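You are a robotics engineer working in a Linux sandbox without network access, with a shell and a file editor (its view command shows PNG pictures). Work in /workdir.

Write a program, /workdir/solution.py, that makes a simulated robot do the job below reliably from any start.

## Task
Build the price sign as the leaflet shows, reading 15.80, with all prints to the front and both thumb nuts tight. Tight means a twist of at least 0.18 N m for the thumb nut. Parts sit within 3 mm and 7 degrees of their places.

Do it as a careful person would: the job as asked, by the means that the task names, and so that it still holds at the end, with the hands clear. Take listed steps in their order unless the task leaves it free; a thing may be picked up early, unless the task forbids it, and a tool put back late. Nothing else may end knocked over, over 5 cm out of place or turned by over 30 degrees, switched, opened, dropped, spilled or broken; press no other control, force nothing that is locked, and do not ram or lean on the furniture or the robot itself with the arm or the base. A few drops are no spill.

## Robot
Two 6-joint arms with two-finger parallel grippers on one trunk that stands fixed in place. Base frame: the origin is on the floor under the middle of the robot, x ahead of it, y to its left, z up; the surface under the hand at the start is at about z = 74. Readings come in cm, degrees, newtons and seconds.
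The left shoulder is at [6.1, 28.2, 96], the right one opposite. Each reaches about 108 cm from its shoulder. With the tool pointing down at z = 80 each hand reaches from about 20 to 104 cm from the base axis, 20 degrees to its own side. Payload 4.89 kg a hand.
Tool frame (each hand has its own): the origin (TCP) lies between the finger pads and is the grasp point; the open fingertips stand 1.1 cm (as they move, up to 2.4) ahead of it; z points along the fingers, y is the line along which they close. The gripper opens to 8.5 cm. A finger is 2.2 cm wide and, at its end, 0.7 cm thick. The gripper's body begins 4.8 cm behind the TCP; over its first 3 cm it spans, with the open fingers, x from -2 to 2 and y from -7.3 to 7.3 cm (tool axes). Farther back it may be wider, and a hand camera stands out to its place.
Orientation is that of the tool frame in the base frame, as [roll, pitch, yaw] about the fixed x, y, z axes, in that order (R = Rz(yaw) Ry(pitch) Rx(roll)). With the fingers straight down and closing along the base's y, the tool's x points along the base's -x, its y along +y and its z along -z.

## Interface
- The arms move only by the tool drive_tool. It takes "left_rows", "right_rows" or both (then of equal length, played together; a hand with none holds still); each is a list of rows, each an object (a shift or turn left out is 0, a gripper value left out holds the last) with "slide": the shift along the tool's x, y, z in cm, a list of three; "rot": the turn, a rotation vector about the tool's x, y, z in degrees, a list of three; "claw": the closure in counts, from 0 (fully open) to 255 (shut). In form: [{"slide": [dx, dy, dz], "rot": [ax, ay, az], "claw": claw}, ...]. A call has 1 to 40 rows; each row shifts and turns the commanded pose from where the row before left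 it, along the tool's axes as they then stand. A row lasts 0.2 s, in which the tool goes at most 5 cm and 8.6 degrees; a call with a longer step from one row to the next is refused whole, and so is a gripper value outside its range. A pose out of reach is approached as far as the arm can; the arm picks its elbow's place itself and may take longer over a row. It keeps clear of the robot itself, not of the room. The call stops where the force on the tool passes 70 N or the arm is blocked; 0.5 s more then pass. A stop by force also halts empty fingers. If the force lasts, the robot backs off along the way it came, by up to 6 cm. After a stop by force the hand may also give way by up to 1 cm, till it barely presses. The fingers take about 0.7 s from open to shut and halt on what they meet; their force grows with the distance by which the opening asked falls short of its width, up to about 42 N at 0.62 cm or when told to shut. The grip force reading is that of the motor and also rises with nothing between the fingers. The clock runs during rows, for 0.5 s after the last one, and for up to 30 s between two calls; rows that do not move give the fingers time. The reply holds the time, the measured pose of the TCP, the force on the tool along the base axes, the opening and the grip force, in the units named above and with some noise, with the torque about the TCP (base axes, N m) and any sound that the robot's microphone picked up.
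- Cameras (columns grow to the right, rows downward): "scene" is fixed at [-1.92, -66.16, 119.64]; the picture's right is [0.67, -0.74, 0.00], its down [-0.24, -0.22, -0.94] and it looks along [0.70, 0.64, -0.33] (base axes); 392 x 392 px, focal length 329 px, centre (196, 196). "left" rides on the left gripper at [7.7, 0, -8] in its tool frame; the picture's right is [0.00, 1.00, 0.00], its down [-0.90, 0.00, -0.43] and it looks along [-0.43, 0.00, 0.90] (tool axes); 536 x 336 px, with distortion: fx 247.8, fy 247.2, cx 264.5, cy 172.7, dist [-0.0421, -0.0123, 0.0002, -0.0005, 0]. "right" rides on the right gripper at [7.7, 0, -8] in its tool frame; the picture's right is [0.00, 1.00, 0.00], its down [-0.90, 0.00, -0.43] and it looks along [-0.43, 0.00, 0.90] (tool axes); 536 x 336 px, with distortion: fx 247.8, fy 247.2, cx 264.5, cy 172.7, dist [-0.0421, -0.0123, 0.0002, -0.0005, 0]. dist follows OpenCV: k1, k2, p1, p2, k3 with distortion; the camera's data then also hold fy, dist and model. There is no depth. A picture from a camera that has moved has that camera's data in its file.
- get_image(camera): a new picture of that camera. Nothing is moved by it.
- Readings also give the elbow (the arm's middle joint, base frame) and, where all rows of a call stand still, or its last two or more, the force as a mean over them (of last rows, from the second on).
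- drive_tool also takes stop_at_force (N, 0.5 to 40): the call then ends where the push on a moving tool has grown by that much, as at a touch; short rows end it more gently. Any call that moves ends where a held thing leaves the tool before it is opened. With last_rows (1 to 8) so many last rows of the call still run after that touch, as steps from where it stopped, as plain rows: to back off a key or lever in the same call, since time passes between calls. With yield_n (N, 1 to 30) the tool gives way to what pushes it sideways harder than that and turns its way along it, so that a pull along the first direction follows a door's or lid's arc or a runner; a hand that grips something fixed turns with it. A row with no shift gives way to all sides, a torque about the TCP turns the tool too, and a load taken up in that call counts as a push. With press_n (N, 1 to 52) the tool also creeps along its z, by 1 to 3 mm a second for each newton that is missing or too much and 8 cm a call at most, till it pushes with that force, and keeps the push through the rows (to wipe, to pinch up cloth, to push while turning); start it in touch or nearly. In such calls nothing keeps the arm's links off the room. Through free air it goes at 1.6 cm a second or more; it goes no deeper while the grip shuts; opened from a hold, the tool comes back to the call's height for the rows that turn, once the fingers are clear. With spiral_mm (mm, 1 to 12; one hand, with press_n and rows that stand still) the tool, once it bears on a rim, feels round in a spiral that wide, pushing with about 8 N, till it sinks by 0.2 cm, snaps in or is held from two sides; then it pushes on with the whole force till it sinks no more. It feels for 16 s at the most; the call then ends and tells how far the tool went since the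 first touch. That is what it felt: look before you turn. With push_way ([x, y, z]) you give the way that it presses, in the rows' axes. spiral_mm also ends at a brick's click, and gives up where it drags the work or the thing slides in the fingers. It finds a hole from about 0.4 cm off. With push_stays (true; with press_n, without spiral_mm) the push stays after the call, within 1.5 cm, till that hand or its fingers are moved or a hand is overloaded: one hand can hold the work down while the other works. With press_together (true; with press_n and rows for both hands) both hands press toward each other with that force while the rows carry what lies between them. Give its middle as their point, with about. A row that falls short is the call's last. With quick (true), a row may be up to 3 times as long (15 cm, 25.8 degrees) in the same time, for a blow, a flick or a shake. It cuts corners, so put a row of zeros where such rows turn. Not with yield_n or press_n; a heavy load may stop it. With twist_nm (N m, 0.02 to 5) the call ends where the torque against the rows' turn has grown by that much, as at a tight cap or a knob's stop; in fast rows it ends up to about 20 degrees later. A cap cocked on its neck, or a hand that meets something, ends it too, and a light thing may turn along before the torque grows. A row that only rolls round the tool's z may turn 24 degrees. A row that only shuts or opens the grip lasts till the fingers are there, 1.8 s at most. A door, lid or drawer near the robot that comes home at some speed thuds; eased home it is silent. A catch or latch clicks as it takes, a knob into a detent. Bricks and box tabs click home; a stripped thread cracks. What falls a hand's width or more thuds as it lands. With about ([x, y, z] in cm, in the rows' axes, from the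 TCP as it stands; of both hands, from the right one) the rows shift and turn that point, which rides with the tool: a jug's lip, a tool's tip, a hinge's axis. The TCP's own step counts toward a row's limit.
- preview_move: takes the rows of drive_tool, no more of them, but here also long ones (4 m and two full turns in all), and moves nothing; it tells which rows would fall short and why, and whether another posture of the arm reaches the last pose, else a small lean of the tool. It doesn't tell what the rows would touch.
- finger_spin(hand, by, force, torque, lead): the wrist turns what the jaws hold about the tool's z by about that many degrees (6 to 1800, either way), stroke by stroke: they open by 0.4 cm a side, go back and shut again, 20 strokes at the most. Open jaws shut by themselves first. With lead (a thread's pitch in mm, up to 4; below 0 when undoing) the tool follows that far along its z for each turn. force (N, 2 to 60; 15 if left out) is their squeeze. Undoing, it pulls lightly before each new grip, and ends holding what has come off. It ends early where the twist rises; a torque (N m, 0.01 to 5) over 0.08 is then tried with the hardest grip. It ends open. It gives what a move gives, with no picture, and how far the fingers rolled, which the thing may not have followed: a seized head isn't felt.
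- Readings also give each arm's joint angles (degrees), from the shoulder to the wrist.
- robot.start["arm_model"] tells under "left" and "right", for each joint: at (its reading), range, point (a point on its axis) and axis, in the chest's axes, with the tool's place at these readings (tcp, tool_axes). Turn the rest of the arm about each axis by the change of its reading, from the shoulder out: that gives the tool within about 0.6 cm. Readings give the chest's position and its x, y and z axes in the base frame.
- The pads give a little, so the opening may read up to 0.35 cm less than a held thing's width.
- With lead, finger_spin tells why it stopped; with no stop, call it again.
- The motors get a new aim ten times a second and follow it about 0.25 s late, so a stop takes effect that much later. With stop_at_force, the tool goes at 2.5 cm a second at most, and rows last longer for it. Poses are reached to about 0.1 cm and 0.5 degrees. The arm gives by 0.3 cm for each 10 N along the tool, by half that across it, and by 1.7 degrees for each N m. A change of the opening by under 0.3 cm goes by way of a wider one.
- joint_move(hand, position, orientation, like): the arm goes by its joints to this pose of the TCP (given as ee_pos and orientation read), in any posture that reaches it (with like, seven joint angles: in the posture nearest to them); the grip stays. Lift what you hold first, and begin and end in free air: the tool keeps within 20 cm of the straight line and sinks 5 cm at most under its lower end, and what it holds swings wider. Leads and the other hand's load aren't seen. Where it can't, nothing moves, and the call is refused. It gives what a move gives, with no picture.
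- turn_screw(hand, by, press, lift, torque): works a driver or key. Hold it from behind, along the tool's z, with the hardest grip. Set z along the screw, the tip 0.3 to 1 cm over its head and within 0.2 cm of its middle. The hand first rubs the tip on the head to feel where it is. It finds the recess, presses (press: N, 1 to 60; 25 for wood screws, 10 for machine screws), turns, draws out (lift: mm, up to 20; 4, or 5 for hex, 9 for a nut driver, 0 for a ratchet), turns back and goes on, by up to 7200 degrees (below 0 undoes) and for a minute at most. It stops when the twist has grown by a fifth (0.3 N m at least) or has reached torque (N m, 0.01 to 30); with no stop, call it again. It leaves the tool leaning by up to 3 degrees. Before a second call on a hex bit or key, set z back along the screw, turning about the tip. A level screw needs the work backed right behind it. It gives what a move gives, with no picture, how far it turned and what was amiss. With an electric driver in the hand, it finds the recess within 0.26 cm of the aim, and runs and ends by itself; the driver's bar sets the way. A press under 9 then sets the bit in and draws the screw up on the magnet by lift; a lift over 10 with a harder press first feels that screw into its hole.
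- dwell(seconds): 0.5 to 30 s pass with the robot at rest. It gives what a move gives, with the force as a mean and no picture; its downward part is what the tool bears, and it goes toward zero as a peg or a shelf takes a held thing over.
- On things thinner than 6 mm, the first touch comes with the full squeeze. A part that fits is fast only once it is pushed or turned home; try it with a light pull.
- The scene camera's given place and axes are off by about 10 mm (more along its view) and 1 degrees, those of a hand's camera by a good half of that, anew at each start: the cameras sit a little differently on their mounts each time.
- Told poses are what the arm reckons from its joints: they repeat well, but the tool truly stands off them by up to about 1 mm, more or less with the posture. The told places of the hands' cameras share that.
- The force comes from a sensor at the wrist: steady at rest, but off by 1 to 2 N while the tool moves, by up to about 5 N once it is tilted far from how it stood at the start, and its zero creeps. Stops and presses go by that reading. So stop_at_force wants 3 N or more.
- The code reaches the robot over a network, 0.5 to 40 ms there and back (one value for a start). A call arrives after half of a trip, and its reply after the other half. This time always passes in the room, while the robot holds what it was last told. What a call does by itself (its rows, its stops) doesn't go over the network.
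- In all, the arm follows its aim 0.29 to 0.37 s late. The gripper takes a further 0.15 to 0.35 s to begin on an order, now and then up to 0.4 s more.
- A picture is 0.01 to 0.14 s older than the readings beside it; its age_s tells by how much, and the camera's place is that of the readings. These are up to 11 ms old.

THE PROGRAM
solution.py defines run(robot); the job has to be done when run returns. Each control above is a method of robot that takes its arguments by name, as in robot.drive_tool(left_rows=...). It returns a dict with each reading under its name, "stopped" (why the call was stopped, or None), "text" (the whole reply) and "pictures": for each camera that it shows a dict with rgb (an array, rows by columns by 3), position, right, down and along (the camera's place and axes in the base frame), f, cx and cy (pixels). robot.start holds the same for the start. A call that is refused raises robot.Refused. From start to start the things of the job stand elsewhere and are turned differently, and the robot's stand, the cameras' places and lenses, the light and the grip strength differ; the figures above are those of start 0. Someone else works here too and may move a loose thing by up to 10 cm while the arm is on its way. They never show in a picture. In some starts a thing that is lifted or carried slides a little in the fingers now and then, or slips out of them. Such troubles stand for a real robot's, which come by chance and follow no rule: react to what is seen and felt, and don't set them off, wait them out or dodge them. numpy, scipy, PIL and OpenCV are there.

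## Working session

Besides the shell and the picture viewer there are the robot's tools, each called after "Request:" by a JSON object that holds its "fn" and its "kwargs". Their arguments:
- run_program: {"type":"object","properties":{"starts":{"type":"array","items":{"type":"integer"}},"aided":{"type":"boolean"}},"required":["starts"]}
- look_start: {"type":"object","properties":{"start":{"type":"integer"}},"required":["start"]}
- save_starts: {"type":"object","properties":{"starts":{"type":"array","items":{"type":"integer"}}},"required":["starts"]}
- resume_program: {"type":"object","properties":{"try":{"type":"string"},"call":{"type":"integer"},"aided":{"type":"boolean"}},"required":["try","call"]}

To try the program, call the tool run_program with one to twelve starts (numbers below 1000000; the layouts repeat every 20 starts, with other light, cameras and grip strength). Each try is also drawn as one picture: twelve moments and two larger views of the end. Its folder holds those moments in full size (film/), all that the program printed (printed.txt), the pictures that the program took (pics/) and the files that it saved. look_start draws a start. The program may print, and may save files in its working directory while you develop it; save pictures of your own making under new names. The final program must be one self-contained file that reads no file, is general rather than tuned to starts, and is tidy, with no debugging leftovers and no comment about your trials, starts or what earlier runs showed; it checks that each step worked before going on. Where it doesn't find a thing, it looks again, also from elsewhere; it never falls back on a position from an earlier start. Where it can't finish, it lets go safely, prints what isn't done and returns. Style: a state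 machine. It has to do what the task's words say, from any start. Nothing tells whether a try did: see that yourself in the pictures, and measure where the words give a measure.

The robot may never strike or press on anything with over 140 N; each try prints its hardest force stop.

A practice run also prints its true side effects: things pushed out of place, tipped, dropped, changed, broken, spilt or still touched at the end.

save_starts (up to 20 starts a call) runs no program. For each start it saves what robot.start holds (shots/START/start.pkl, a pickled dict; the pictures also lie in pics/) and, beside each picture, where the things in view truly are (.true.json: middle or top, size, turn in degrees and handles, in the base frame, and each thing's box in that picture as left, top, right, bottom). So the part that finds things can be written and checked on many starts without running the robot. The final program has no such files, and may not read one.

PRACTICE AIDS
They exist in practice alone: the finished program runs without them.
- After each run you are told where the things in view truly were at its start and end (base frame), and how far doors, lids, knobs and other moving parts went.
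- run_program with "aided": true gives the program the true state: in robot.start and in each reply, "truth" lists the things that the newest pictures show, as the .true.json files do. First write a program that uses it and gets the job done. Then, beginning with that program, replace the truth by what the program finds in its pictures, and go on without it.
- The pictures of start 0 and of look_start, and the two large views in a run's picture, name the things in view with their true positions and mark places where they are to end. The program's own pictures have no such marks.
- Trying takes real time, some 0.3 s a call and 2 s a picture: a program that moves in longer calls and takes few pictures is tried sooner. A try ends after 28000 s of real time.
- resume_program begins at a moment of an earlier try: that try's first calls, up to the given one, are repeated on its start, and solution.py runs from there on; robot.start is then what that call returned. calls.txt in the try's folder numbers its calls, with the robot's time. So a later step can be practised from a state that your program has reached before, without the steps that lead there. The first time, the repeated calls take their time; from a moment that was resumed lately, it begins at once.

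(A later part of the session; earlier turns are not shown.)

```bash
cd /workdir; cat src/f_map.py src/g_scene.py
```

```text
# ---------------------------------------------------------------- finding things on the table

def open_sight(view):
    """1 where the picture shows the room, 0 where it shows the hand itself."""
    width, height = view.camera.size
    grid = np.stack(np.meshgrid(np.arange(2, width, 4), np.arange(2, height, 4)), -1)
    depth = cast(view.pose[:3, 3], view.rays(grid.reshape(-1, 2)), [(view.tool, s) for s in view.masks])[0]
    free = cv2.erode(np.isinf(depth).reshape(grid.shape[:2]).astype(np.uint8), np.ones((3, 3)))
    return cv2.resize(free, (width, height), interpolation=cv2.INTER_NEAREST).astype(np.float32)


def ramp(value, low, high):
    return np.clip((value - low) / (high - low), 0, 1)


def tints(rgb):
    """How much each pixel, balanced on the table's colour, looks like each of the kit's colours (0 to 1)."""
    r, g, b = np.moveaxis(rgb, -1, 0)
    total = r + g + b + 20
    warm, ruddy = (r - b) / total - 0.045, (r - g) / total - 0.016
    depth, hue = np.hypot(warm, ruddy), np.degrees(np.arctan2(ruddy, warm))

    def around(middle, width):
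        return ramp(np.abs(hue - middle), width + 5, width)

    yellow, red = ramp(depth, 0.08, 0.22) * around(-2, 12), ramp(depth, 0.12, 0.35) * around(52, 11)
    plain = ramp(depth, 0.2, 0.11)
    return {'orange': ramp(depth, 0.2, 0.4) * around(31, 6), 'yellow': yellow, 'red': red,
            'print': np.maximum(ramp(depth, 0.15, 0.3) * around(25, 38) * (1 - around(28, 4)), yellow),
            'wood': ramp(depth, 0.04, 0.11) * ramp(depth, 0.36, 0.28) * around(22, 9),
            'teal': ramp(-ruddy, 0.04, 0.12), 'cool': ramp(-warm, 0.015, 0.04), 'plain': plain,
            'white': ramp(-warm, 0.015, 0.035) * ramp(total, 330, 430) * plain, 'table': ramp(depth, 0.04, 0.02),
            'dark': ramp(total, 370, 250) * plain * ramp(-warm, 0.0, 0.03)}


def table_colour(views):
    """The colour that the table has in these views."""
    return np.median(np.vstack([v.sample(pixels)[v.camera.inside(pixels) & (v.sample(pixels, open_sight(v)) > 0.9)]
                                for v in views for pixels in [v.pixels(TABLE_SPOTS)]]), 0)


TABLE_SPOTS = np.array([(x, y, TABLE_HEIGHT) for x in range(30, 80, 2) for y in range(-50, 52, 2)], float)


class Patch:
    """A rectangle at height z that should have a tint, which a ring round it (from that far out) should lack.
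    An upright one is a cut through a face that need not show in every view."""

    def __init__(self, tint, z, xs, ys, ring=0.5, upright=False):
        self.tint, self.z, self.xs, self.ys, self.ring, self.upright = tint, z, xs, ys, ring, upright

    def kernel(self, yaw, cell):
        reach = np.hypot(np.abs(self.xs).max(), np.abs(self.ys).max()) + (self.ring or 0) + 2
        ticks = np.arange(-int(reach / cell), int(reach / cell) + 1) * cell
        c, s = np.cos(np.radians(yaw)), np.sin(np.radians(yaw))
        x, y = c * ticks + s * ticks[:, None], c * ticks[:, None] - s * ticks
        outside = np.maximum(np.maximum(self.xs[0] - x, x - self.xs[1]), np.maximum(self.ys[0] - y, y - self.ys[1]))
        inner = ramp(outside, cell / 2, -cell / 2)
        if self.ring is None:
            return (inner / inner.sum()).astype(np.float32)
        ring = ramp(np.abs(outside - self.ring - 0.6), 0.6 + cell / 2, 0.6 - cell / 2)
        return (inner / inner.sum() - ring / ring.sum()).astype(np.float32)


class Map:
    """What several views show of a stretch of the table, laid out as seen from above."""

    def __init__(self, views, xs, ys, cell=0.4):
        self.views, self.cell = views, cell
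        self.xs, self.ys = np.arange(*xs, cell), np.arange(*ys, cell)
        self.sights = [open_sight(v) for v in views]
        self.tints = [tints(cv2.GaussianBlur(v.rgb, (0, 0), 0.8)) for v in views]
        self.levels = {}

    def layer(self, tint, z, power=1):
        """The mean of a tint over the level z above the table; masked where no view shows it.
        A higher power favours the views that show the tint."""
        if z not in self.levels:
            x, y = np.meshgrid(self.xs, self.ys)
            points = np.stack([x, y, np.full_like(x, TABLE_HEIGHT + z)], -1)
            self.levels[z] = []
            for view, sight in zip(self.views, self.sights):
                pixels = view.pixels(points).astype(np.float32)
                nearness = (40 / np.linalg.norm(points - view.pose[:3, 3], axis=2)) ** 2
                self.levels[z].append((pixels, cv2.remap(sight, pixels, None, cv2.INTER_NEAREST) * nearness))
        total = sum(cv2.remap(image[tint], pixels, None, cv2.INTER_LINEAR) ** power * weight
                    for image, (pixels, weight) in zip(self.tints, self.levels[z]))
        weights = sum(weight for _, weight in self.levels[z])
        return np.ma.array((total / np.maximum(weights, 1e-3)) ** (1 / power), np.float32, mask=weights < 1e-3)

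    def search(self, patches, yaws, count=1, apart=5.0, allowed=None):
        """The best places for a pattern of patches, as (score, pose on the table)."""
        layers = [self.layer(p.tint, p.z, 3 if p.upright else 1).filled(0) for p in patches]
        best, turned = np.full(layers[0].shape, -1.0), np.zeros(layers[0].shape)
        for yaw in yaws:
            scores = [cv2.filter2D(layer, -1, p.kernel(yaw, self.cell), borderType=cv2.BORDER_CONSTANT)
                      for p, layer in zip(patches, layers)]
            score = np.prod(np.maximum(scores, 0.02), 0) ** (1 / len(patches))
            turned[score > best] = yaw
            best = np.maximum(best, score)
        x, y = np.meshgrid(self.xs, self.ys)
        if allowed is not None:
            best[~allowed(x, y)] = -1
        found = []
        for _ in range(count):
            k = np.unravel_index(best.argmax(), best.shape)
            found.append((float(best[k]), planar(x[k], y[k], TABLE_HEIGHT, turned[k])))
            best[np.hypot(x - x[k], y - y[k]) < apart] = -1
        return found


def left_edge(views):
    """The y at which the table ends on the left, where a wall may stand; far away if no edge shows."""
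    area = Map(views, (30, 95), (25, 90))
    steps = np.convolve(np.ma.diff(np.ma.median(area.layer('cool', 0.0), axis=1)).filled(0), np.ones(5), 'same')
    return float(area.ys[steps.argmax()]) if steps.max() > 0.25 else 90.0


# ---------------------------------------------------------------- what stands where

SHAPES = {'base': base_solids, 'post': post_solids, 'bar': bar_solids, 'board': board_solids, 'rail': rail_solids,
          'nut': nut_solids, 'star': star_solids, 'leaflet': leaflet_solids, 'post rack': post_holder_solids,
          'tile rack': lambda: rack_solids(26, 0.92), 'board rack': lambda: rack_solids(24, 0.5),
          'star rack': lambda: rack_solids(9, 0.5)}
LOADS = {'tile rack': [('tile', x, 0) for x in RACK_SLOTS], 'post rack': [('post', -3.5, 0), ('post', 3.5, 180)],
         'board rack': [('board', 0, 0)], 'star rack': [('star', 0, 0)]}
PATCHES = {
    'base': [Patch('orange', 1.5, both(30.3), both(8.9)), Patch('plain', 1.5, both(10), both(1.1, -3.4), None)],
    'rail': [Patch('orange', 1.2, both(29.2), both(2.4))],
    'bar': [Patch('dark', 1.2, both(24.4), both(1.8)), Patch('plain', 1.2, both(24.4), both(6), None)],
    'nut': [Patch('dark', 1.2, both(2.1), both(2.1)), Patch('plain', 1.2, both(6), both(6), None)],
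    'tile rack': [Patch('wood', 2.0, both(26), both(4.4))],
    'star rack': [Patch('wood', 2.0, both(9), both(4.4))],
    'board rack': [Patch('wood', 2.0, both(24), both(4.4))],
    'post rack': [Patch('wood', 0.8, both(12), both(6))],
    'leaflet': [Patch('white', 0.8, both(42), (0.2, 1.4), None), Patch('table', 0, both(42), (-2.5, -0.6), None),
                Patch('white', 4, both(42), (-1, 5))],
}
RIDER_PATCHES = {'tile': ('print', 2.0), 'star': ('red', 6.0), 'board': ('cool', 24.0)}
KIT = ('base', 'leaflet', 'tile rack', 'tile rack', 'star rack', 'board rack', 'post rack', 'rail', 'bar', 'nut', 'nut')
LEAST_MATCH = {'base': 0.27, 'leaflet': 0.14, 'tile rack': 0.45, 'star rack': 0.48, 'board rack': 0.27,
               'post rack': 0.28, 'rail': 0.5, 'bar': 0.52, 'nut': 0.68}
ON_TABLE = spread(1.5, 1.5, 0.03, 0.03, 0.03, 8)
SURE = 0.46
STILL = (0, 1)


class Thing(Body):
    """A part, a rack or the base. What stands in a carrier moves with it."""

    def __init__(self, kind, pose, carrier=None):
        self.kind, self.carrier, self.placed, self.home = kind, carrier, False, None
        self.name = 'unread' if kind == 'tile' else kind
        super().__init__(tile_solids(self.name) if kind == 'tile' else SHAPES[kind](), pose)

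    def label(self, name):
        if self.kind == 'tile':
            self.name, self.solids = name, tile_solids(name)

    @property
    def height(self):
        return bounds(self.solids)[1][2]

    @property
    def root(self):
        return self.carrier or self


class Scene:
    """The things found so far, and the walls."""

    def __init__(self):
        self.things, self.left_edge = [], 80.0

    @property
    def back_edge(self):
        """The table reaches at least as far as the leaflet's stand."""
        return min([t.pose[0, 3] + 21 for t in self.every('leaflet')] + [115.0])

    def walls(self):
        return [Body([box('unknown', (-60, 160), (0, 30), (0, 220))], shift(y=self.left_edge)),
                Body([box('unknown', (0, 30), (-160, 160), (0, 220))], shift(x=self.back_edge))]

    def map(self, views):
        return Map(views, (24, self.back_edge - 4), (-56, self.left_edge - 1))

    def every(self, kind):
        return [t for t in self.things if t.kind == kind]

    def riders(self, thing):
        return [t for t in self.things if t.carrier is thing]

    def whole(self, thing):
        """The thing and what stands in it, as one body."""
        extra = [s.moved(inv(thing.pose) @ t.pose) for t in self.riders(thing) for s in t.solids]
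        return Body(thing.solids + extra, thing.pose)

    def move(self, thing, pose):
        for rider in self.riders(thing):
            rider.pose = pose @ inv(thing.pose) @ rider.pose
        thing.pose = pose

    def around(self, thing):
        """What else may hide the thing in a picture."""
        return [t for t in self.things
                if thing not in (t, t.carrier) and np.linalg.norm(t.pose[:2, 3] - thing.pose[:2, 3]) < 35]

    def refine(self, thing, views, reach):
        """Fit a thing that is within reach (cm) of its pose to the views; gives the share of confirmed edges."""
        body, others = self.whole(thing), self.around(thing)
        length = np.ptp(bounds(thing.solids), axis=0)[0]
        swing = STILL if thing.kind == 'nut' else (min(12, 70 * reach / length), 9)
        snap(body, views, others, step_grid((reach, 17), (reach, 17), STILL, STILL, STILL, swing))
        fit = Fit(views, {body: ON_TABLE}, others, reaches=(4, 2.5))
        self.move(thing, planar(*body.pose[:2, 3], TABLE_HEIGHT, yaw_of(body.pose)))
        return fit.support(body)

    def confirm(self, thing, view):
        """Touch up a thing's pose if the view shows it about there; else leave it and give False."""
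        was, body = thing.pose, self.whole(thing)
        fit = Fit([view], {body: spread(0.15, 0.15, 0.03, 0.03, 0.03, 0.4)}, self.around(thing), reaches=(4, 2.5))
        self.move(thing, planar(*body.pose[:2, 3], TABLE_HEIGHT, yaw_of(body.pose)))
        note('confirm', fit.support(body))
        if fit.support(body) > SURE or self.refine(thing, [view], 1.0) > SURE:
            return True
        self.move(thing, was)
        return False

    def align(self, views, thing):
        """Correct the views' poses by a thing whose pose is taken as right."""
        Fit(views, {}, self.around(thing), [self.whole(thing)], slip=spread(0.15, 0.15, 0.1, 0.2, 0.2, 0.3),
            reaches=(4, 2.5))

    def measure(self, part, views, steps, allowed):
        """The share of a part's edges that the views confirm, and its pose relative to where it is taken to be."""
        body, others = Body(part.solids, part.pose), self.around(part)
        snap(body, views, others, steps)
        fit = Fit(views, {body: allowed}, others, reaches=(3, 2))
        return fit.share(body), inv(part.pose) @ body.pose

    def post_lean(self, post, views):
        """How far a post's top stands off its place, along the sign."""
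        miss = self.measure(post, views, step_grid(STILL, STILL, STILL, STILL, (2.5, 11), STILL),
                            spread(0.05, 0.05, 0.05, 0.3, 1.5, 2))[1]
        return apply(miss, (0, 0, STUD_HEIGHT))[0] * (post.pose[:3, 0] @ post.carrier.pose[:3, 0])

    def free_place(self, part, near):
        """A pose on the table with room all round the part, as close as may be to the given one."""
        others = Obstacles(self.things + self.walls(), TABLE_HEIGHT)
        places = [planar(x, y, TABLE_HEIGHT, yaw_of(near)) for x in range(34, 76, 3) for y in range(-36, 37, 3)]

        def merit(place):
            room = others.clearance(body_balls(Body(part.solids, place)))
            return min(room, 11.0) - 0.05 * np.linalg.norm(place[:2, 3] - near[:2, 3])

        return max(places, key=merit)

    def patches(self, thing):
        patches = list(PATCHES[thing.kind])
        for rider in self.riders(thing):
            if rider.kind in RIDER_PATCHES and not rider.placed:
                tint, width = RIDER_PATCHES[rider.kind]
                patches.append(Patch(tint, 6.0, both(width, (inv(thing.pose) @ rider.pose)[0, 3]), both(0.7), None, True))
        return patches

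    def vacant(self, thing, x, y):
        """Where on a grid the thing's middle could be without lying in another thing."""
        free = np.ones(x.shape, bool)
        for other in self.things:
            if other is not thing and other.carrier is None:
                low, high = bounds(other.solids)
                local = apply(inv(other.pose), np.stack([x, y, np.full_like(x, TABLE_HEIGHT)], -1))[..., :2]
                free &= (np.maximum(low[:2] - local, local - high[:2]) > 0.9).any(-1)
        return free

    def locate(self, thing, area, yaws, strictness=1.0, within=999.0):
        """Look for the thing in the mapped area and put it at the best match. False if nothing matches."""
        was, matches = thing.pose, []

        def allowed(x, y):
            return self.vacant(thing, x, y) & (np.hypot(x - was[0, 3], y - was[1, 3]) < within)

        for score, pose in area.search(self.patches(thing), yaws, 7 if thing.kind == 'leaflet' else 3, 3.0, allowed):
            if not matches or score > 0.7 * matches[0][1]:
                self.move(thing, pose)
                support = self.refine(thing, area.views, 2.0)
                vacant = self.vacant(thing, *thing.pose[:2, 3:]).all()
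                matches.append((score * (support + 0.25) * vacant, score, thing.pose, support))
        best = max(matches, key=lambda match: match[0])
        thing.matches = matches
        found = best[0] > strictness * LEAST_MATCH[thing.kind]
        self.move(thing, best[2] if found else was)
        return found

    def discover(self, kind, area, strictness=1.0):
        """Add a thing of that kind, with what stands in it, if the area shows one."""
        thing = Thing(kind, np.eye(4))
        new = [thing] + [Thing(part, planar(x, 0, RACK_FLOOR, yaw), thing) for part, x, yaw in LOADS.get(kind, [])]
        self.things += new
        yaws = {'base': range(-180, 180, 3), 'nut': (0,), 'leaflet': range(-120, -59, 3)}.get(kind, range(-180, 0, 3))
        if not self.locate(thing, area, yaws, strictness):
            self.things = [t for t in self.things if t not in new]

    def missing(self):
        kinds = list(KIT)
        for thing in self.things:
            if thing.kind in kinds:
                kinds.remove(thing.kind)
        return kinds


# ---------------------------------------------------------------- prints and grooves

SEGMENTS = {'a': (both(1.65), both(0.5, 6.2)), 'g': (both(1.65), both(0.5, 4.15)), 'd': (both(1.65), both(0.5, 2.1)),
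            'f': (both(0.5, -0.92), (4.25, 6.0)), 'b': (both(0.5, 0.92), (4.25, 6.0)),
            'e': (both(0.5, -0.92), (2.3, 4.05)), 'c': (both(0.5, 0.92), (2.3, 4.05)),
            'i': (both(0.45), (2.35, 6.0)), 'p': (both(0.65), both(0.65, 2.2))}
GLYPHS = {'0': 'abcdef', '1': 'i', '2': 'abdeg', '3': 'abcdg', '4': 'bcfg', '5': 'acdfg', '6': 'acdefg', '7': 'abc',
          '8': 'abcdefg', '9': 'abcdfg', '.': 'p', None: ''}


def face(view, part, xs, zs, y):
    """The colours on an upright plane of a part, in cells of a millimetre."""
    x, z = np.meshgrid(np.arange(*xs, 0.1), np.arange(*zs, 0.1))
    return view.sample(view.pixels(apply(part.pose, np.stack([x, np.full_like(x, y), z], -1))))


def redness(rgb):
    return ramp(rgb[..., 1] / (rgb[..., 0] + 10), 0.75, 0.35)


def glyph_picture(name):
    x, z = np.meshgrid(np.arange(-1.3, 1.31, 0.1), np.arange(1.7, 6.61, 0.1))
    picture = np.zeros_like(x)
    for xs, zs in (SEGMENTS[key] for key in GLYPHS[name]):
        picture[(x > xs[0]) & (x < xs[1]) & (z > zs[0]) & (z < zs[1])] = 1
    return cv2.GaussianBlur(picture, (0, 0), 0.8)


def read_tile(rgb):
    """What is printed on a tile's face, given with a margin; None if nothing can be read."""
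    ink = redness(rgb)
    if ink.mean() > 0.52:
        return 'unit' if (ink[8:-8, 8:-8] < 0.4).mean() > 0.05 else None

    def misfit(name):
        picture = glyph_picture(name)
        windows = np.lib.stride_tricks.sliding_window_view(ink, picture.shape).reshape(-1, *picture.shape)
        return min(np.abs(cv2.GaussianBlur(window - picture, (0, 0), 1.5)).max() for window in windows)

    misfits = {name: misfit(name) for name in GLYPHS}
    best, second = sorted(misfits, key=misfits.get)[:2]
    note('misfits', best, misfits[best], second, misfits[second])
    return best if misfits[best] < 0.85 * misfits[second] else None


def read_front(view, part):
    """The name of a tile, the board or the star if the view shows its print on the front, else None."""
    if part.kind == 'tile':
        return read_tile(face(view, part, (-1.7, 1.71), (1.3, 7.01), -0.4))
    if part.kind == 'board':
        note('teal', tints(face(view, part, both(22), (2, 6.5), -0.2))['teal'].mean())
        return 'board' if tints(face(view, part, both(22), (2, 6.5), -0.2))['teal'].mean() > 0.15 else None
    note('red', tints(face(view, part, both(3.6), (4.4, 6.0), -0.2))['red'].mean())
    return 'star' if tints(face(view, part, both(3.6), (4.4, 6.0), -0.2))['red'].mean() < 0.6 else None


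def groove_turn(views, post):
    """By how much to turn a post's frame to have its x toward the groove, which shows dark on its top."""
    spot = np.array([(x, y, POST_HEIGHT) for x in (0.62, 0.75, 0.88) for y in (-0.25, 0, 0.25)])
    levels = []
    for angle in (0, 90, 180, 270):
        points, seen = apply(post.pose @ turn('z', angle), spot), []
        for view in views:
            eye = view.pose[:3, 3]
            hiding = [(post.pose, post.solids[-1])] + [(view.tool, s) for s in view.masks]
            seen += list(view.sample(view.pixels(points)).mean(1)[cast(eye, points - eye, hiding)[0] > 1])
        levels.append(np.median(seen) if len(seen) > 3 else np.nan)
    note('groove', np.array(levels))
    darkest = int(np.nanargmin(levels))
    return 90 * darkest if levels[darkest] < 0.6 * levels[0] else 0
```

```bash
cd /workdir; sed -n 1,300p src/m_job.py
```

```text
# ---------------------------------------------------------------- the job

class Handling:
    """How a kind of part is handled. grip: height of the grasp point over its foot; width: its size between
    the fingers; seat: height of its place over the table. Over that place, it first meets the sign at entry,
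    and has gone in once it is below slack. beside: the way to a bare spot as high as the place."""

    def __init__(self, grip, width, seat, entry, slack, beside=None):
        self.grip, self.width, self.seat, self.entry, self.slack, self.beside = grip, width, seat, entry, slack, beside
        self.hover = max(entry, PLATE + TILE_HEIGHT - seat) + SAG + 1.7


HANDLING = {'tile': Handling(7.0, 0.8, PLATE, 1.2, 0.6, (0, 2.2)), 'post': Handling(14.5, 2.0, PLATE, 2.8, 1.8, (0, 3)),
            'bar': Handling(2.6, 1.8, 8.8, 11.2, 3.0), 'board': Handling(7.2, 0.4, 10.2, 9.8, 3.0),
            'rail': Handling(2.55, 2.4, 17.6, 2.4, 1.5), 'nut': Handling(2.7, 2.56, 18.8, 1.2, 0.85, (3, 0)),
            'star': Handling(8.0, 0.4, 18.8, 1.4, 0.65, (3.5, 0))}
STEPS = [(name, x) for name, x in POCKETS.items()] + \
        [('post', -POST_X), ('post', POST_X), ('bar', 0), ('board', 0), ('rail', 0),
         ('nut', -POST_X), ('nut', POST_X), ('star', 0)]
HOMES = {'left': planar(31, 38, 112, 0) @ DOWN, 'right': planar(33, -48, 112, 0) @ DOWN}
SURVEY = {'left': ((43, 29, 12), (72, 29, 0), (56, 6, 12)), 'right': ((43, -33, 12), (72, -31, 0), (71, -6, 0))}
NUDGES = ((0, 0), (0, 0.14), (0, -0.14), (0.17, 0), (-0.17, 0))
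POSE_DOUBT = spread(0.03, 0.03, 0.03, 0.06, 0.06, 0.06)
MOUNT_DOUBT = spread(0.6, 0.6, 0.6, 1.5, 1.5, 1.5)
GROOVED = ('bar', 'board')
SLOT_STEPS = step_grid((1.5, 31), STILL, STILL, STILL, STILL, STILL)
SEAT_STEPS = step_grid(STILL, STILL, (1.4, 15), (6, 7), (4, 5), STILL)
MOST_SETBACKS = 8
MOST_DOUBTS = 4
NUT_TWIST = 0.26


class Grip:
    """A way to hold a part: the arm, the tool's pose in the part's frame, and the turn of the part in its seat."""

    def __init__(self, arm, flip, lean, height, seat_yaw):
        self.arm, self.seat_yaw, self.key = arm, seat_yaw, (arm.side, flip, lean, seat_yaw)
        self.hold = planar(0, 0, height, flip) @ turn('y', lean) @ DOWN
        self.room, self.score = -99.0, -99.0


class Job:
    """A state machine: each state is a method that returns the name of the next."""

    def __init__(self, robot):
        self.robot, self.scene = robot, Scene()
        self.arms = {side: Arm(robot, side) for side in ('left', 'right')}
        self.state, self.arm = 'survey', self.arms['right']
        self.floor = TABLE_HEIGHT + 26
        self.base, self.calibrated, self.overview, self.rounds = None, False, [], 0
        self.unread, self.lost, self.resume = [], None, None
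        self.doubts, self.unconfirmed = 0, []
        self.step, self.setbacks, self.failed_grips = 0, 0, []
        self.part, self.grip, self.side_view = None, None, None

    def advance(self):
        try:
            self.state = getattr(self, self.state)()
        except (Trouble, self.robot.Refused) as trouble:
            self.state = self.setback(trouble)

    def setback(self, trouble):
        """The state in which to go on after something went wrong."""
        self.count(trouble)
        if self.state == 'give_up':
            return 'end'
        if self.setbacks > MOST_SETBACKS:
            return 'give_up'
        if self.arm.lost_load:
            return 'recover'
        if self.arm.load is not None:
            return 'put_back'
        return 'withdraw' if self.part else 'search' if self.lost else 'read' if self.unread else 'survey'

    def count(self, trouble):
        say(f'{self.state}: {trouble}')
        note('SETBACK', self.state, trouble)
        self.setbacks += 1

    # ------------------------------------------------------------ helpers

    @property
    def how(self):
        return HANDLING[self.part.kind]

    def obstacles(self, arm, *skip):
        idle = [Body([box('unknown', (-5, 10.5), both(16), (-40, 2.5))], home)
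                for side, home in HOMES.items() if side != arm.side]
        return Obstacles([t for t in self.scene.things if t not in skip] + self.scene.walls() + idle, self.floor)

    def use(self, arm):
        """Send the other arm home and go on with this one."""
        other = self.arm
        if other is not arm and gap(other.pose, HOMES[other.side])[0] > 3:
            other.travel(HOMES[other.side], self.obstacles(other))
        self.arm = arm

    def peek(self, target, yaw, distances, leans, turns=(0,)):
        """A picture of the target from the first viewpoint that the arm can get to; None if there is none."""
        arm, obstacles = self.arm, self.obstacles(self.arm)
        inward = -np.sign(HOMES[arm.side][1, 3])
        choices = [(i + 1.5 * j + abs(more) / 15 + aside / 5, distance, lean, more, aside)
                   for i, distance in enumerate(distances) for j, lean in enumerate(leans)
                   for more in turns for aside in (0, 5, 10)]
        for _, distance, lean, more, aside in sorted(choices):
            path = arm.route(shift(y=inward * aside) @ arm.facing(target, yaw + more, distance, lean), obstacles)
            if path is not None:
                arm.follow(path)
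                arm.insist(arm.stopped in (None, FELL_SHORT))
                return arm.look()
        return None

    def study(self, *viewpoints):
        view = self.peek(*viewpoints)
        if view is None:
            raise Trouble(f'the {self.arm.side} arm has no free way to a viewpoint')
        return view

    def look_over(self):
        """Pictures of the whole table from both hands; each round takes them from elsewhere."""
        back, yaw = ((0, 0), (5, 20), (3, -20))[self.rounds % 3]
        self.rounds, self.overview = self.rounds + 1, []
        for side, spots in SURVEY.items():
            self.use(self.arms[side])
            arm, views = self.arm, []
            for x, y, lean in spots:
                path = arm.route(planar(x - back, y, 109, yaw) @ turn('y', lean) @ DOWN, self.obstacles(arm))
                if path is not None:
                    arm.follow(path)
                    arm.insist(arm.stopped in (None, FELL_SHORT))
                views.append(arm.look())
            if not arm.camera.balanced:
                arm.camera.balance(views, PALETTE[TABLE] / table_colour(views))
            self.overview += views

    def seek(self, thing, then):
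        self.count(f'the {thing.name} is not where it was')
        self.lost, self.resume = thing, then
        return 'search' if self.setbacks <= MOST_SETBACKS else 'give_up'

    def seat(self, yaw, dx=0.0, dy=0.0):
        return self.base.pose @ planar(STEPS[self.step][1] + dx, dy, self.how.seat, yaw)

    def over(self, place, height):
        """The tool's pose that has the held part at that height over a place."""
        return shift(z=height) @ place @ inv(self.arm.load.pose)

    def lower(self, place, entry):
        """Feel the held part down to a place, slowly from over the entry on; gives the height at which it stops.
        Between the posts it stops just short, for a push would spread them."""
        arm, foot = self.arm, self.arm.load.pose[:3, 3]
        start = self.over(place, entry + SAG)
        if start[2, 3] > arm.aim[2, 3]:
            arm.rise(start[2, 3] - arm.aim[2, 3], 0.7)
        arm.insist(arm.slide(start, 1.0, stop_at_force=8))
        arm.settle(start, foot, 0.05)
        pressed = self.part.kind not in GROOVED or place[2, 3] < TABLE_HEIGHT + RACK_RIM
        if arm.feel(shift(z=-entry - SAG + (-0.8 if pressed else 0.25)) @ arm.aim) and pressed:
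            raise Trouble(f'nothing bears the {self.part.name}')
        note('stopped', str(arm.stopped)[:20], arm.force, arm.torque, brief(inv(place) @ arm.pose @ arm.load.pose))
        return apply(arm.pose, foot)[2] - place[2, 3]

    def gauge(self):
        """Touch the held part down beside its place to learn how far it has slid in the fingers."""
        dx, dy = self.how.beside
        slid = self.lower(self.seat(self.grip.seat_yaw, -dx if STEPS[self.step][1] > 0 else dx, dy), self.how.entry)
        self.arm.load.pose = self.arm.load.pose @ shift(z=-slid)
        note('SLID', slid)
        return slid

    def let_go(self, pose, carrier):
        """Open the fingers, at first only so far that they catch the part if it rocks, and rise."""
        part, arm, how = self.part, self.arm, self.how
        part.pose, part.carrier, arm.load = pose, carrier, None
        self.scene.things.append(part)
        arm.open(how.width + 0.35, wait=4)
        arm.open(how.width + 1.4)
        if part.kind != 'nut' or carrier is not self.base:
            arm.rise(part.height - how.grip + 5.0)

    def grips(self, arm):
        """The ways for the arm to hold the part, best first."""
        part, how, options = self.part, self.how, []
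        obstacles = self.obstacles(arm, part)
        seat_yaws = {'post': (180 * (STEPS[self.step][1] > 0),), 'bar': (0, 180), 'rail': (0, 180), 'nut': (0, 180)}

        def ease(T, rise, wanted):
            there = arm.reach(T)
            if there is None or arm.reach(shift(z=rise) @ T) is None:
                return -99.0, -99.0
            joints = there[0]
            room = arm.room([T], obstacles, joints, opening=how.width + 1.4)[0]
            return room, min(room, wanted) - 0.002 * abs(joints[5]) - 0.01 * max(0, 60 - joints[2])

        flips = (180, 0, 90, 270, 45, 135, 225, 315) if part.kind == 'nut' else (180, 0)
        leans = (0,) if part.kind in ('bar', 'rail', 'nut') else (0, -8, 8, -15, 15, -22, 22)
        for flip, lean, yaw in product(flips, leans, seat_yaws.get(part.kind, (0,))):
            grip = Grip(arm, flip, lean, how.grip, yaw - flip * (part.kind == 'nut'))
            (here, first), (there, second) = (ease(part.pose @ grip.hold, 8, 1.8),
                                              ease(self.seat(grip.seat_yaw) @ grip.hold, how.hover + 2, 1.0))
            grip.room = min(here, there)
            grip.score = first + second - 0.03 * abs(lean) - 1.5 * self.failed_grips.count(grip.key)
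            options.append(grip)
        return sorted(options, key=lambda grip: -grip.score)

    # ------------------------------------------------------------ states: getting to know the table

    def survey(self):
        scene = self.scene
        self.look_over()
        scene.left_edge = left_edge(self.overview)
        if self.calibrated:
            return 'inventory'
        scene.things = []
        for kind in ('base', 'leaflet'):
            scene.discover(kind, scene.map(self.overview), 0.8)
        if not scene.every('base'):
            raise Trouble('the base was not found')
        self.base = scene.every('base')[0]
        Fit(self.overview, {self.base: ON_TABLE}, mount=MOUNT_DOUBT / 2)
        scene.discover('post rack', scene.map(self.overview), 0.8)
        note('edge', scene.left_edge, *[f'{t.kind[:5]} {max(m[0] for m in t.matches):.2f}' for t in scene.things if not t.carrier])
        return 'calibrate'

    def calibrate(self):
        """Learn how each camera sits on its hand, from close pictures of the base."""
        scene, base, views = self.scene, self.base, []
        self.floor = TABLE_HEIGHT + (10 if scene.every('post rack') and scene.every('leaflet') else 20)
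        for arm in sorted(self.arms.values(), key=lambda arm: arm is not self.arm):
            self.use(arm)
            for yaw, lean in ((-80, 15), (0, -12), (0, 25), (80, 15)):
                views.append(self.peek(apply(base.pose, (0, 0, 2)), yaw, (24, 28, 32, 37), (lean, lean - 10)))
        views = [v for v in views if v is not None]
        mounts = [arm.camera.mount for arm in self.arms.values()]
        Fit(views, {base: ON_TABLE}, scene.around(base), mount=MOUNT_DOUBT, reaches=(16, 10, 6, 3), spacing=7)
        fit = Fit(views, {base: spread(1, 1, 0.1, 0.05, 0.05, 2)}, scene.around(base), mount=MOUNT_DOUBT,
                  slip=POSE_DOUBT, reaches=(3, 2))
        note('base', brief(base.pose), *[fit.support(base, v) for v in views])
        good = [v.camera for v in views if fit.support(base, v) > 0.6]
        if any(good.count(arm.camera) < 3 for arm in self.arms.values()):
            for arm, mount in zip(self.arms.values(), mounts):
                arm.camera.mount = mount
            raise Trouble('the close pictures of the base do not agree')
        self.calibrated = True
        return 'inventory'

    def inventory(self):
        scene = self.scene
        scene.things, strictness = [self.base], max(0.7, 1 - 0.1 * self.setbacks)
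        scene.discover('leaflet', scene.map(self.overview))
        area = scene.map(self.overview)
        for kind in scene.missing():
            scene.discover(kind, area, strictness)
        note('found', scene.missing(), *[f'{t.kind[:5]} {max(m[0] for m in t.matches):.2f}' for t in scene.things[1:] if not t.carrier])
        check(self, 'inventory')
        if set(scene.missing()) - ({'leaflet'} if self.setbacks > 1 else set()):
            raise Trouble('not found: ' + ', '.join(scene.missing()))
        self.floor = TABLE_HEIGHT
        self.unread = [t for kind in ('tile rack', 'star rack', 'board rack') for t in scene.every(kind)]
        return 'read'

    def read(self):
        """Read the prints in one rack, which also tells which side is the front."""
        scene, rack = self.scene, self.unread[0]
        self.use(self.arms['left' if rack.pose[1, 3] > 0 else 'right'])
        yaw = yaw_of(rack.pose) + 90 + (0, 12, -12)[self.setbacks % 3]
        view = self.study(apply(rack.pose, (0, 0, 4)), yaw, (24, 28), (-22, -12, 0), (0, 15, -15, 30, -30))
        support = scene.refine(rack, [view], 1.6)
        if support < SURE:
            return self.seek(rack, 'read')
        parts = scene.riders(rack)
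        names = [read_front(view, part) for part in parts]
        note('read', rack.kind, support, names)
        if not any(names):
            scene.move(rack, rack.pose @ turn('z', 180))
        if not all(names):
            raise Trouble(f'the prints in the {rack.name} were not read')
        for part, name in zip(parts, names):
            part.label(name)
        self.unread.pop(0)
        absent = {name for name, _ in STEPS} - {t.name for t in scene.things}
        if absent and not self.unread:
            self.unread = scene.every('tile rack')
            raise Trouble('no tile reads ' + ', '.join(sorted(absent)))
        if self.unread:
            return 'read'
        self.setbacks = 0
        return 'choose'

    def search(self):
        """Find a thing that has been moved: from above its old place, else from all over the table."""
        scene, thing = self.scene, self.lost
        x, y = thing.pose[:2, 3]
        yaws = (0,) if thing.kind == 'nut' else yaw_of(thing.pose) + np.arange(-75, 76, 3)
        views = [self.peek((x + dx, y + dy, TABLE_HEIGHT), yaw, (38, 43, 34, 49), (lean, lean - 12), (0, 20, -20))
                 for dx, dy, yaw, lean in ((-3, -9, -10, 0), (3, 9, 10, 15))]
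        views = [v for v in views if v is not None]
        found = bool(views) and scene.locate(thing, Map(views, (x - 32, x + 32), (y - 32, y + 32)), yaws, 0.9, 13.0)
```

```bash
cd /workdir; sed -n 300,540p src/m_job.py; cat src/z_dev.py
```

```text
        found = bool(views) and scene.locate(thing, Map(views, (x - 32, x + 32), (y - 32, y + 32)), yaws, 0.9, 13.0)
        note('search', thing.kind, found, [(round(m[0], 2), brief(m[2])[[0, 1, 5]]) for m in thing.matches], error(self, thing))
        if not found and self.arm.load is None:
            self.look_over()
            found = scene.locate(thing, scene.map(self.overview), yaws, 0.85)
        if not found:
            self.resume = 'read' if self.unread else 'choose'
            raise Trouble(f'the {thing.name} was not found')
        self.lost = None
        return self.resume

    # ------------------------------------------------------------ states: one part after the other

    def choose(self):
        if self.step == len(STEPS):
            return 'finish'
        if self.lost is not None:
            return 'search'
        name, x = STEPS[self.step]
        if self.part is None:
            spot = apply(self.base.pose, (x, 0, 0))
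            waiting = [t for t in self.scene.things if t.name == name and not t.placed]
            self.part = min(waiting, key=lambda t: np.linalg.norm(t.pose[:3, 3] - spot))

        def fitness(arm):
            across = max(0.0, -np.sign(HOMES[arm.side][1, 3]) * self.part.pose[1, 3])
            return self.grips(arm)[0].score - 0.04 * across + 0.1 * (arm is self.arm)

        self.use(max(self.arms.values(), key=fitness))
        return 'find'

    def find(self):
        """Look at the part from the side."""
        part = self.part
        yaw = 0 if part.root.kind == 'nut' else wrap(yaw_of(part.root.pose) + 90, 180)
        self.side_view = self.study(apply(part.pose, (0, 0, 0.6 * part.height)), yaw, (20, 24, 28, 34), (0, -10),
                                    (0, 25, -25, 50, -50))
        support = self.scene.refine(part.root, [self.side_view], 1.2)
        note('found', self.arm.side, support, error(self, part))
        return 'approach' if support > SURE else self.seek(part.root, 'choose')

    def approach(self):
        """Bring the open fingers over the part, and measure it from there."""
        scene, part, arm, how = self.scene, self.part, self.arm, self.how
        arm.open(how.width + 2.4)
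        rise = part.height - how.grip + (7.5 if part.kind in ('bar', 'rail') else 4.0)
        for self.grip in self.grips(arm)[:6]:
            path = arm.route(shift(z=rise) @ part.pose @ self.grip.hold, self.obstacles(arm))
            if path is not None and self.grip.room > 0.1:
                break
            self.failed_grips.append(self.grip.key)
        else:
            raise Trouble(f'the {arm.side} hand has no free way to the {part.name}')
        arm.insist(arm.follow(path))
        view = arm.look()
        check(self, 'above')
        body, views = scene.whole(part.root), [self.side_view, view]
        fit = Fit(views, {body: spread(1, 1, 0.05, 0.1, 0.1, 3)}, scene.around(part.root), slip=POSE_DOUBT,
                  reaches=(5, 3, 2.5))
        supports = [fit.support(body, v) for v in views]
        if min(supports) < 0.35:
            note('above', *supports)
            return self.seek(part.root, 'choose')
        told = view.tool @ inv(view.slip) @ inv(view.tool) @ body.pose
        scene.move(part.root, planar(*told[:3, 3], yaw_of(told)))
        note('above', self.grip.key, self.grip.room, *supports, error(self, part))
        if part.carrier not in (None, self.base):
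            scene.align(views, part.carrier)
            support, miss = scene.measure(part, views, SLOT_STEPS, spread(0.5, 0.03, 0.03, 0.1, 0.1, 0.3))
            note('own', support, brief(miss))
            if abs(miss[0, 3]) > 0.25 and part.kind != 'post':
                part.pose = part.pose @ shift(miss[0, 3])
        if part.kind == 'nut' and part.carrier is self.base:
            return 'tighten'
        angle = groove_turn(views, part) if part.kind == 'post' else 0
        if angle:
            part.pose = part.pose @ turn('z', angle)
            raise Trouble('the groove of the post faces another way')
        return 'grasp'

    def grasp(self):
        part, arm, how = self.part, self.arm, self.how
        goal = planar(*part.pose[:3, 3], yaw_of(part.pose)) @ self.grip.hold
        arm.open(how.width + 1.4)
        arm.insist(arm.slide(shift(z=1.5) @ goal, 1.0, stop_at_force=8) and arm.feel(goal, 8, 0.3))
        arm.settle(goal, within=0.08)
        arm.shut()
        if not how.width - 0.3 < arm.opening < how.width + 0.3:
            raise Trouble(f'the fingers did not close on the {part.name}')
        note('gripped', arm.opening, arm.squeeze, arm.force)
        part.home = part.home or (part.carrier, inv(part.root.pose) @ part.pose if part.carrier else part.pose)
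        self.scene.things.remove(part)
        arm.load = Body(part.solids, frame((inv(arm.pose) @ part.pose)[:3, 3] * (1, 0, 1), self.grip.hold[:3, :3].T))
        arm.held_width = how.width
        depth = how.entry + 1.5 if part.carrier is self.base else 4.0 if part.kind == 'post' else 3.0
        arm.insist(arm.slide(shift(z=depth) @ arm.aim, 0.5, stop_at_force=12))
        look(self, 'lifted')
        return 'carry'

    def carry(self):
        """Bring the part over its place and see that the base is still there; a broad part would hide it."""
        arm, obstacles = self.arm, self.obstacles(self.arm)
        near = np.sign(apply(inv(self.base.pose), arm.chain.points[0])[1])
        for aside in (7 * near, -7 * near, 0) if self.part.kind in ('bar', 'rail') else (0,):
            path = arm.route(self.over(self.seat(self.grip.seat_yaw, 0, aside), self.how.hover), obstacles)
            if path is not None:
                break
        else:
            raise Trouble(f'the {arm.side} arm has no free way to the sign')
        arm.insist(arm.follow(path))
        found = self.scene.confirm(self.base, arm.look())
        check(self, 'carried')
        note('base', float(found), error(self, self.base))
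        if not found:
            return self.seek(self.base, 'carry')
        if aside:
            arm.insist(arm.slide(self.over(self.seat(self.grip.seat_yaw), self.how.hover), 2.0))
        return 'insert'

    def insert(self):
        """Feel the part down into its place. If it stops early, see whether it only hangs lower in the fingers;
        if it caught on something, try a little to each side."""
        part, how = self.part, self.how
        for nudge in NUDGES[:3 if part.kind in GROOVED else None]:
            height = self.lower(self.seat(self.grip.seat_yaw, *nudge), how.entry)
            if height > how.slack and how.beside and height - self.gauge() < how.slack:
                height = self.lower(self.seat(self.grip.seat_yaw, *nudge), how.entry)
            look(self, 'inserted')
            if height < how.slack:
                self.let_go(self.seat(self.grip.seat_yaw), self.base)
                return 'tighten' if part.kind == 'nut' else 'verify'
        raise Trouble(f'the {part.name} does not go in')

    def tighten(self):
        """Spin the nut down, then make sure by a slow turn that it holds the twist."""
        arm, how = self.arm, self.how
        goal = shift(z=0.5) @ self.part.pose @ self.grip.hold
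        arm.open(how.width + 1.4)
        arm.insist(arm.feel(goal, 12, 0.3))
        arm.settle(goal, within=0.06)
        for calls in range(7):
            arm.read(self.robot.finger_spin(hand=arm.side, by=1800, force=15, torque=0.35, lead=1.0))
            arm.aim = arm.pose
            note('spin', arm.text.split('\n')[-3:], brief(arm.pose))
            if arm.stopped or calls > 1:
                arm.shut()
                if arm.opening < how.width - 0.5:
                    raise Trouble('the nut is not on its stud')
                before = heading(arm.pose)
                arm.follow(between(arm.aim, arm.aim @ turn('z', 30), 30), twist_nm=NUT_TWIST)
                tight = 'torque grew' in (arm.stopped or '')
                note('check', arm.opening, str(arm.stopped)[:150], before - heading(arm.pose))
                arm.open(how.width + 1.4)
                if tight:
                    arm.rise(4.0)
                    return 'verify'
        raise Trouble('the nut does not get tight')

    def verify(self):
        """Measure from above and from the side how the part sits in the sign."""
        scene, part = self.scene, self.part
        views, yaw = [self.arm.look()], wrap(yaw_of(self.base.pose) + 90, 180)
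        views.append(self.peek(apply(part.pose, (0, 0, 0.5 * part.height)), yaw, (24, 28, 33), (-22, -10),
                               (0, 20, -20, 40, -40)))
        views = [v for v in views if v is not None]
        check(self, 'verify')
        scene.align(views, self.base)
        share, miss = scene.measure(part, views, SEAT_STEPS, spread(0.15, 0.1, 0.5, 2, 1.5, 1))
        middle = np.array([0, 0, part.height / 2])
        offset = np.abs(apply(miss, middle) - middle).max()
        leans = [scene.post_lean(post, views) for post in scene.every('post') if part.kind in GROOVED]
        note('verify', share, brief(miss), np.array(leans), error(self, part))
        if share < 0.35 or offset > 0.25 or gap(miss, np.eye(4))[1] > 6 or np.abs(leans).max(initial=0) > 0.2:
            note('VERIFY FAILED')
            self.doubts += 1
            if self.doubts <= MOST_DOUBTS:
                part.pose = self.seat(self.grip.seat_yaw, 0.8 * sum(leans))
                raise Trouble(f'the {part.name} does not sit right')
            self.unconfirmed.append(part.name)
        part.placed, self.part = True, None
        self.step, self.setbacks, self.doubts, self.failed_grips = self.step + 1, 0, 0, []
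        return 'choose'

    # ------------------------------------------------------------ states: putting things right

    def withdraw(self):
        """Open the empty fingers and rise, to begin the step anew."""
        arm = self.arm
        if self.grip is not None:
            self.failed_grips.append(self.grip.key)
        arm.open(max(arm.opening, self.how.width + 1.4))
        arm.rise(np.clip(TABLE_HEIGHT + 32 - arm.aim[2, 3], 0, 7))
        return 'choose'

    def put_back(self):
        """Set the part down, so that it can be measured and taken afresh."""
        scene, part, arm = self.scene, self.part, self.arm
        carrier, place = part.home
        if self.setbacks > 2:
            self.failed_grips.append(self.grip.key)
        arm.rise(np.clip(TABLE_HEIGHT + 36 - arm.aim[2, 3], 0, 3), 0.7)
        if part.kind == 'post':
            carrier, place = None, scene.free_place(part, arm.pose @ arm.load.pose)
        hover = self.how.hover if part.kind == 'tile' else 5.5
        arm.travel(self.over(place if carrier is None else carrier.pose @ place, hover), self.obstacles(arm))
        if carrier is not None:
            scene.confirm(carrier, arm.look())
            place = carrier.pose @ place
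        self.lower(place, 0.0 if carrier is None else RACK_RIM - RACK_FLOOR)
        self.let_go(place, carrier)
        return 'choose'

    def recover(self):
        arm, part = self.arm, self.part
        part.pose, arm.load = arm.pose @ arm.load.pose, None
        self.scene.things.append(part)
        arm.open(self.how.width + 2.4)
        arm.rise(8)
        return dev_recover(self)

    def give_up(self):
        if self.arm.lost_load:
            self.arm.load = None
        if self.arm.load is not None:
            self.put_back()
        elif self.part is not None:
            self.withdraw()
        return 'finish'

    def finish(self):
        self.state = 'give_up'
        for arm in sorted(self.arms.values(), key=lambda arm: arm is not self.arm):
            if gap(arm.pose, HOMES[arm.side])[0] > 3:
                arm.travel(HOMES[arm.side], self.obstacles(arm))
        return 'end'


# ======================= development harness (never part of the final program)
import pickle, time, traceback, os


class Tap:
    def __init__(self, robot, calls=0):
        self._r, self.calls, self.log, self.start = robot, calls, [], robot.start
        self.Refused, self.truth, self.clock, self.label = robot.Refused, {}, 0.0, ''
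        self.note(robot.start)

    def note(self, reply):
        for t in reply.get('truth') or []:
            if isinstance(t, dict):
                self.truth.setdefault(t['name'], [])
        seen = {}
        tr = reply.get('truth')
        if isinstance(tr, dict):
            tr = tr.get('things', [])
        for t in tr or []:
            seen.setdefault(t['name'], []).append(t)
        self.seen = seen or getattr(self, 'seen', {})
        self.clock = reply.get('clock', self.clock)

    def __getattr__(self, name):
        def call(**k):
            self.calls += 1
            t = time.time()
            r = getattr(self._r, name)(**k)
            self.note(r)
            extra = [x for x in r['text'].split('\n') if not x.startswith(('left', 'right', 'chest', 'clock', 'stopped', 'taken', 'fingers', 'strokes'))]
            if extra and name != 'get_image': note('HEARD', self.calls, extra); print('HEARD', self.calls, self.label, extra)
            self.log.append((self.calls, name, self.label, k, {a: b for a, b in r.items() if a != 'pictures'}, time.time() - t))
            return r
        return call


def dump(job, tap, name):
    class P(pickle.Pickler):
        def persistent_id(self, o):
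            if o is tap: return 'robot'
            if isinstance(o, type) and globals().get(o.__name__) is o and o.__module__ == Tap.__module__: return o.__name__
            if isinstance(o, np.ndarray) and o.ndim == 3 and o.shape[0] == 336: return 'image'
    with open(name, 'wb') as f: P(f).dump(job)


def undump(name, tap):
    class U(pickle.Unpickler):
        def persistent_load(self, p):
            return tap if p == 'robot' else np.zeros((336, 536, 3), np.float32) if p == 'image' else globals()[p]
    with open(name, 'rb') as f: return U(f).load()


NOTES = None


def note(*words):
    print('   ', *[np.round(w, 2) if isinstance(w, (float, np.ndarray)) else (w[0], round(w[1], 2)) if isinstance(w, tuple) and len(w) == 2 else w for w in words], flush=True, file=NOTES)


def brief(T):
    return np.round(np.r_[T[:3, 3], Rotation.from_matrix(T[:3, :3]).as_euler('xyz', degrees=True)], 2)


TRUE_NAMES = {'number one tile': '1', 'number five tile': '5', 'decimal point tile': '.', 'number eight tile': '8',
              'number zero tile': '0', 'unit tile': 'unit', 'number six tile': '6', 'number three tile': '3',
              'grooved post': 'post', 'middle bar': 'bar', 'name board': 'board', 'top rail': 'rail',
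              'thumb nut': 'nut', 'offer star': 'star', 'sign base': 'base', 'near tile holder': 'tile rack', 'far tile holder': 'tile rack',
              'post holder': 'post rack', 'star holder': 'star rack', 'name board holder': 'board rack'}
TRUE_HEIGHT = {'post': 18.4, 'bar': 1.4, 'board': 7.2, 'rail': 2.6, 'nut': 1.6, 'star': 8.8, 'base': 4.4, 'tile': 7.0, 'post rack': 3.0}


def true_pose(t):
    return planar(t['centre'][0], t['centre'][1], t['foot_top_z'][0], t['yaw'])


def where(job, thing):
    return job.arm.pose @ job.arm.load.pose if thing not in job.scene.things and job.arm.load is not None else thing.pose


def truth_of(job, thing):
    T = where(job, thing)
    c = apply(T, (0, 0, TRUE_HEIGHT.get(thing.kind, 2.0) / 2))
    found = [t for n, ts in job.robot.seen.items() if TRUE_NAMES.get(n) == thing.name for t in ts]
    if not found: return None
    t = min(found, key=lambda t: np.linalg.norm(np.array(t['centre']) - c))
    twins = [o for o in job.scene.things if o.name == thing.name and o is not thing]
    if any(np.linalg.norm(o.pose[:2, 3] - t['centre'][:2]) < 1.5 for o in twins): return None
    return t, (np.array(t['centre']) - c) @ T[:3, :3], 0 if thing.kind == 'nut' else wrap(t['yaw'] - yaw_of(T), 180 if thing.kind in ('bar', 'rail') or 'rack' in thing.kind else 360)


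def error(job, thing):
    r = truth_of(job, thing)
    return 'err ?' if r is None else f'err {r[1][0]:.2f} {r[1][1]:.2f} {r[1][2]:.2f} yaw {r[2]:.1f} tilt {r[0]["tilt"]}'


def look(job, where):
    if job.robot.seen and LOOK:
        job.arm.look(); check(job, where)


LOOK = True


def check(job, where):
    """compare all with the truth"""
    held = job.part if job.arm.load is not None else None
    for thing in job.scene.things + ([held] if held else []):
        r = truth_of(job, thing)
        if r is None: continue
        t, d, dy = r
        odd = np.linalg.norm(d) > (0.24 if thing is held else 0.35 if thing.placed else 0.7) or abs(dy) > 4 or t['tilt'] > (1 if thing is held else 4)
        key = np.round(d * 3).tolist() if thing is held else t['centre']
        if odd and getattr(thing, 'told', None) != key:
            thing.told = key
            line = f'EVENT {job.robot.calls} {job.robot.label} {where}: {thing.name} {"held" if thing is held else ""} {error(job, thing)} {t["foot_top_z"]} open {job.arm.opening}'
            note(line); print(line)


def dev_recover(job):
    arm, part = job.arm, job.part
    arm.look()
    t = truth_of(job, part)
    line = f'DROP {part.name} from {brief(part.pose)} to {t and t[0]["centre"]} yaw {t and t[0]["yaw"]} tilt {t and t[0]["tilt"]} {t and t[0]["foot_top_z"]}'
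    note(line); print(line)
    if t is None: return 'finish'
    t = t[0]
    if t['tilt'] > 6 or t['foot_top_z'][0] > 75:
        return 'finish'
    part.pose, part.carrier = true_pose(t), part.home[0] if t['foot_top_z'][0] > 74.5 else None
    return 'choose'


def run(robot):
    np.set_printoptions(precision=2, suppress=True, linewidth=200)
    global NOTES
    NOTES = open('notes.txt', 'w')
    t0 = time.time()
    if RESUME:
        tap = Tap(robot, int(RESUME.split('_')[-1][:-4]))
        job = undump('/workdir/runs/' + RESUME, tap)
    else:
        tap = Tap(robot)
        job = Job(tap)
    try:
        while job.state != 'end':
            tap.label = f'{job.state} {getattr(job.part, "name", "")}'
            dump(job, tap, f'state_{job.state}_{tap.calls}.pkl') if job.state in DUMP else None
            print(f'[{tap.calls}] {tap.clock:.0f}s {tap.label}', flush=True, file=NOTES)
            if STOP and STOP(job): break
            job.advance()
    except Exception:
        traceback.print_exc(file=NOTES); NOTES.flush(); print('CRASH', tap.label, traceback.format_exc().strip().split('\n')[-1])
    pickle.dump(tap.log, open('log.pkl', 'wb'))
    dump(job, tap, f'state_last_{tap.calls}.pkl')
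    print('step', job.step, 'calls', tap.calls, 'pictures', sum(l[1] == 'get_image' for l in tap.log), 'real', round(time.time() - t0), 'own', round(time.time() - t0 - sum(l[-1] for l in tap.log)), 'clock', tap.clock)
```

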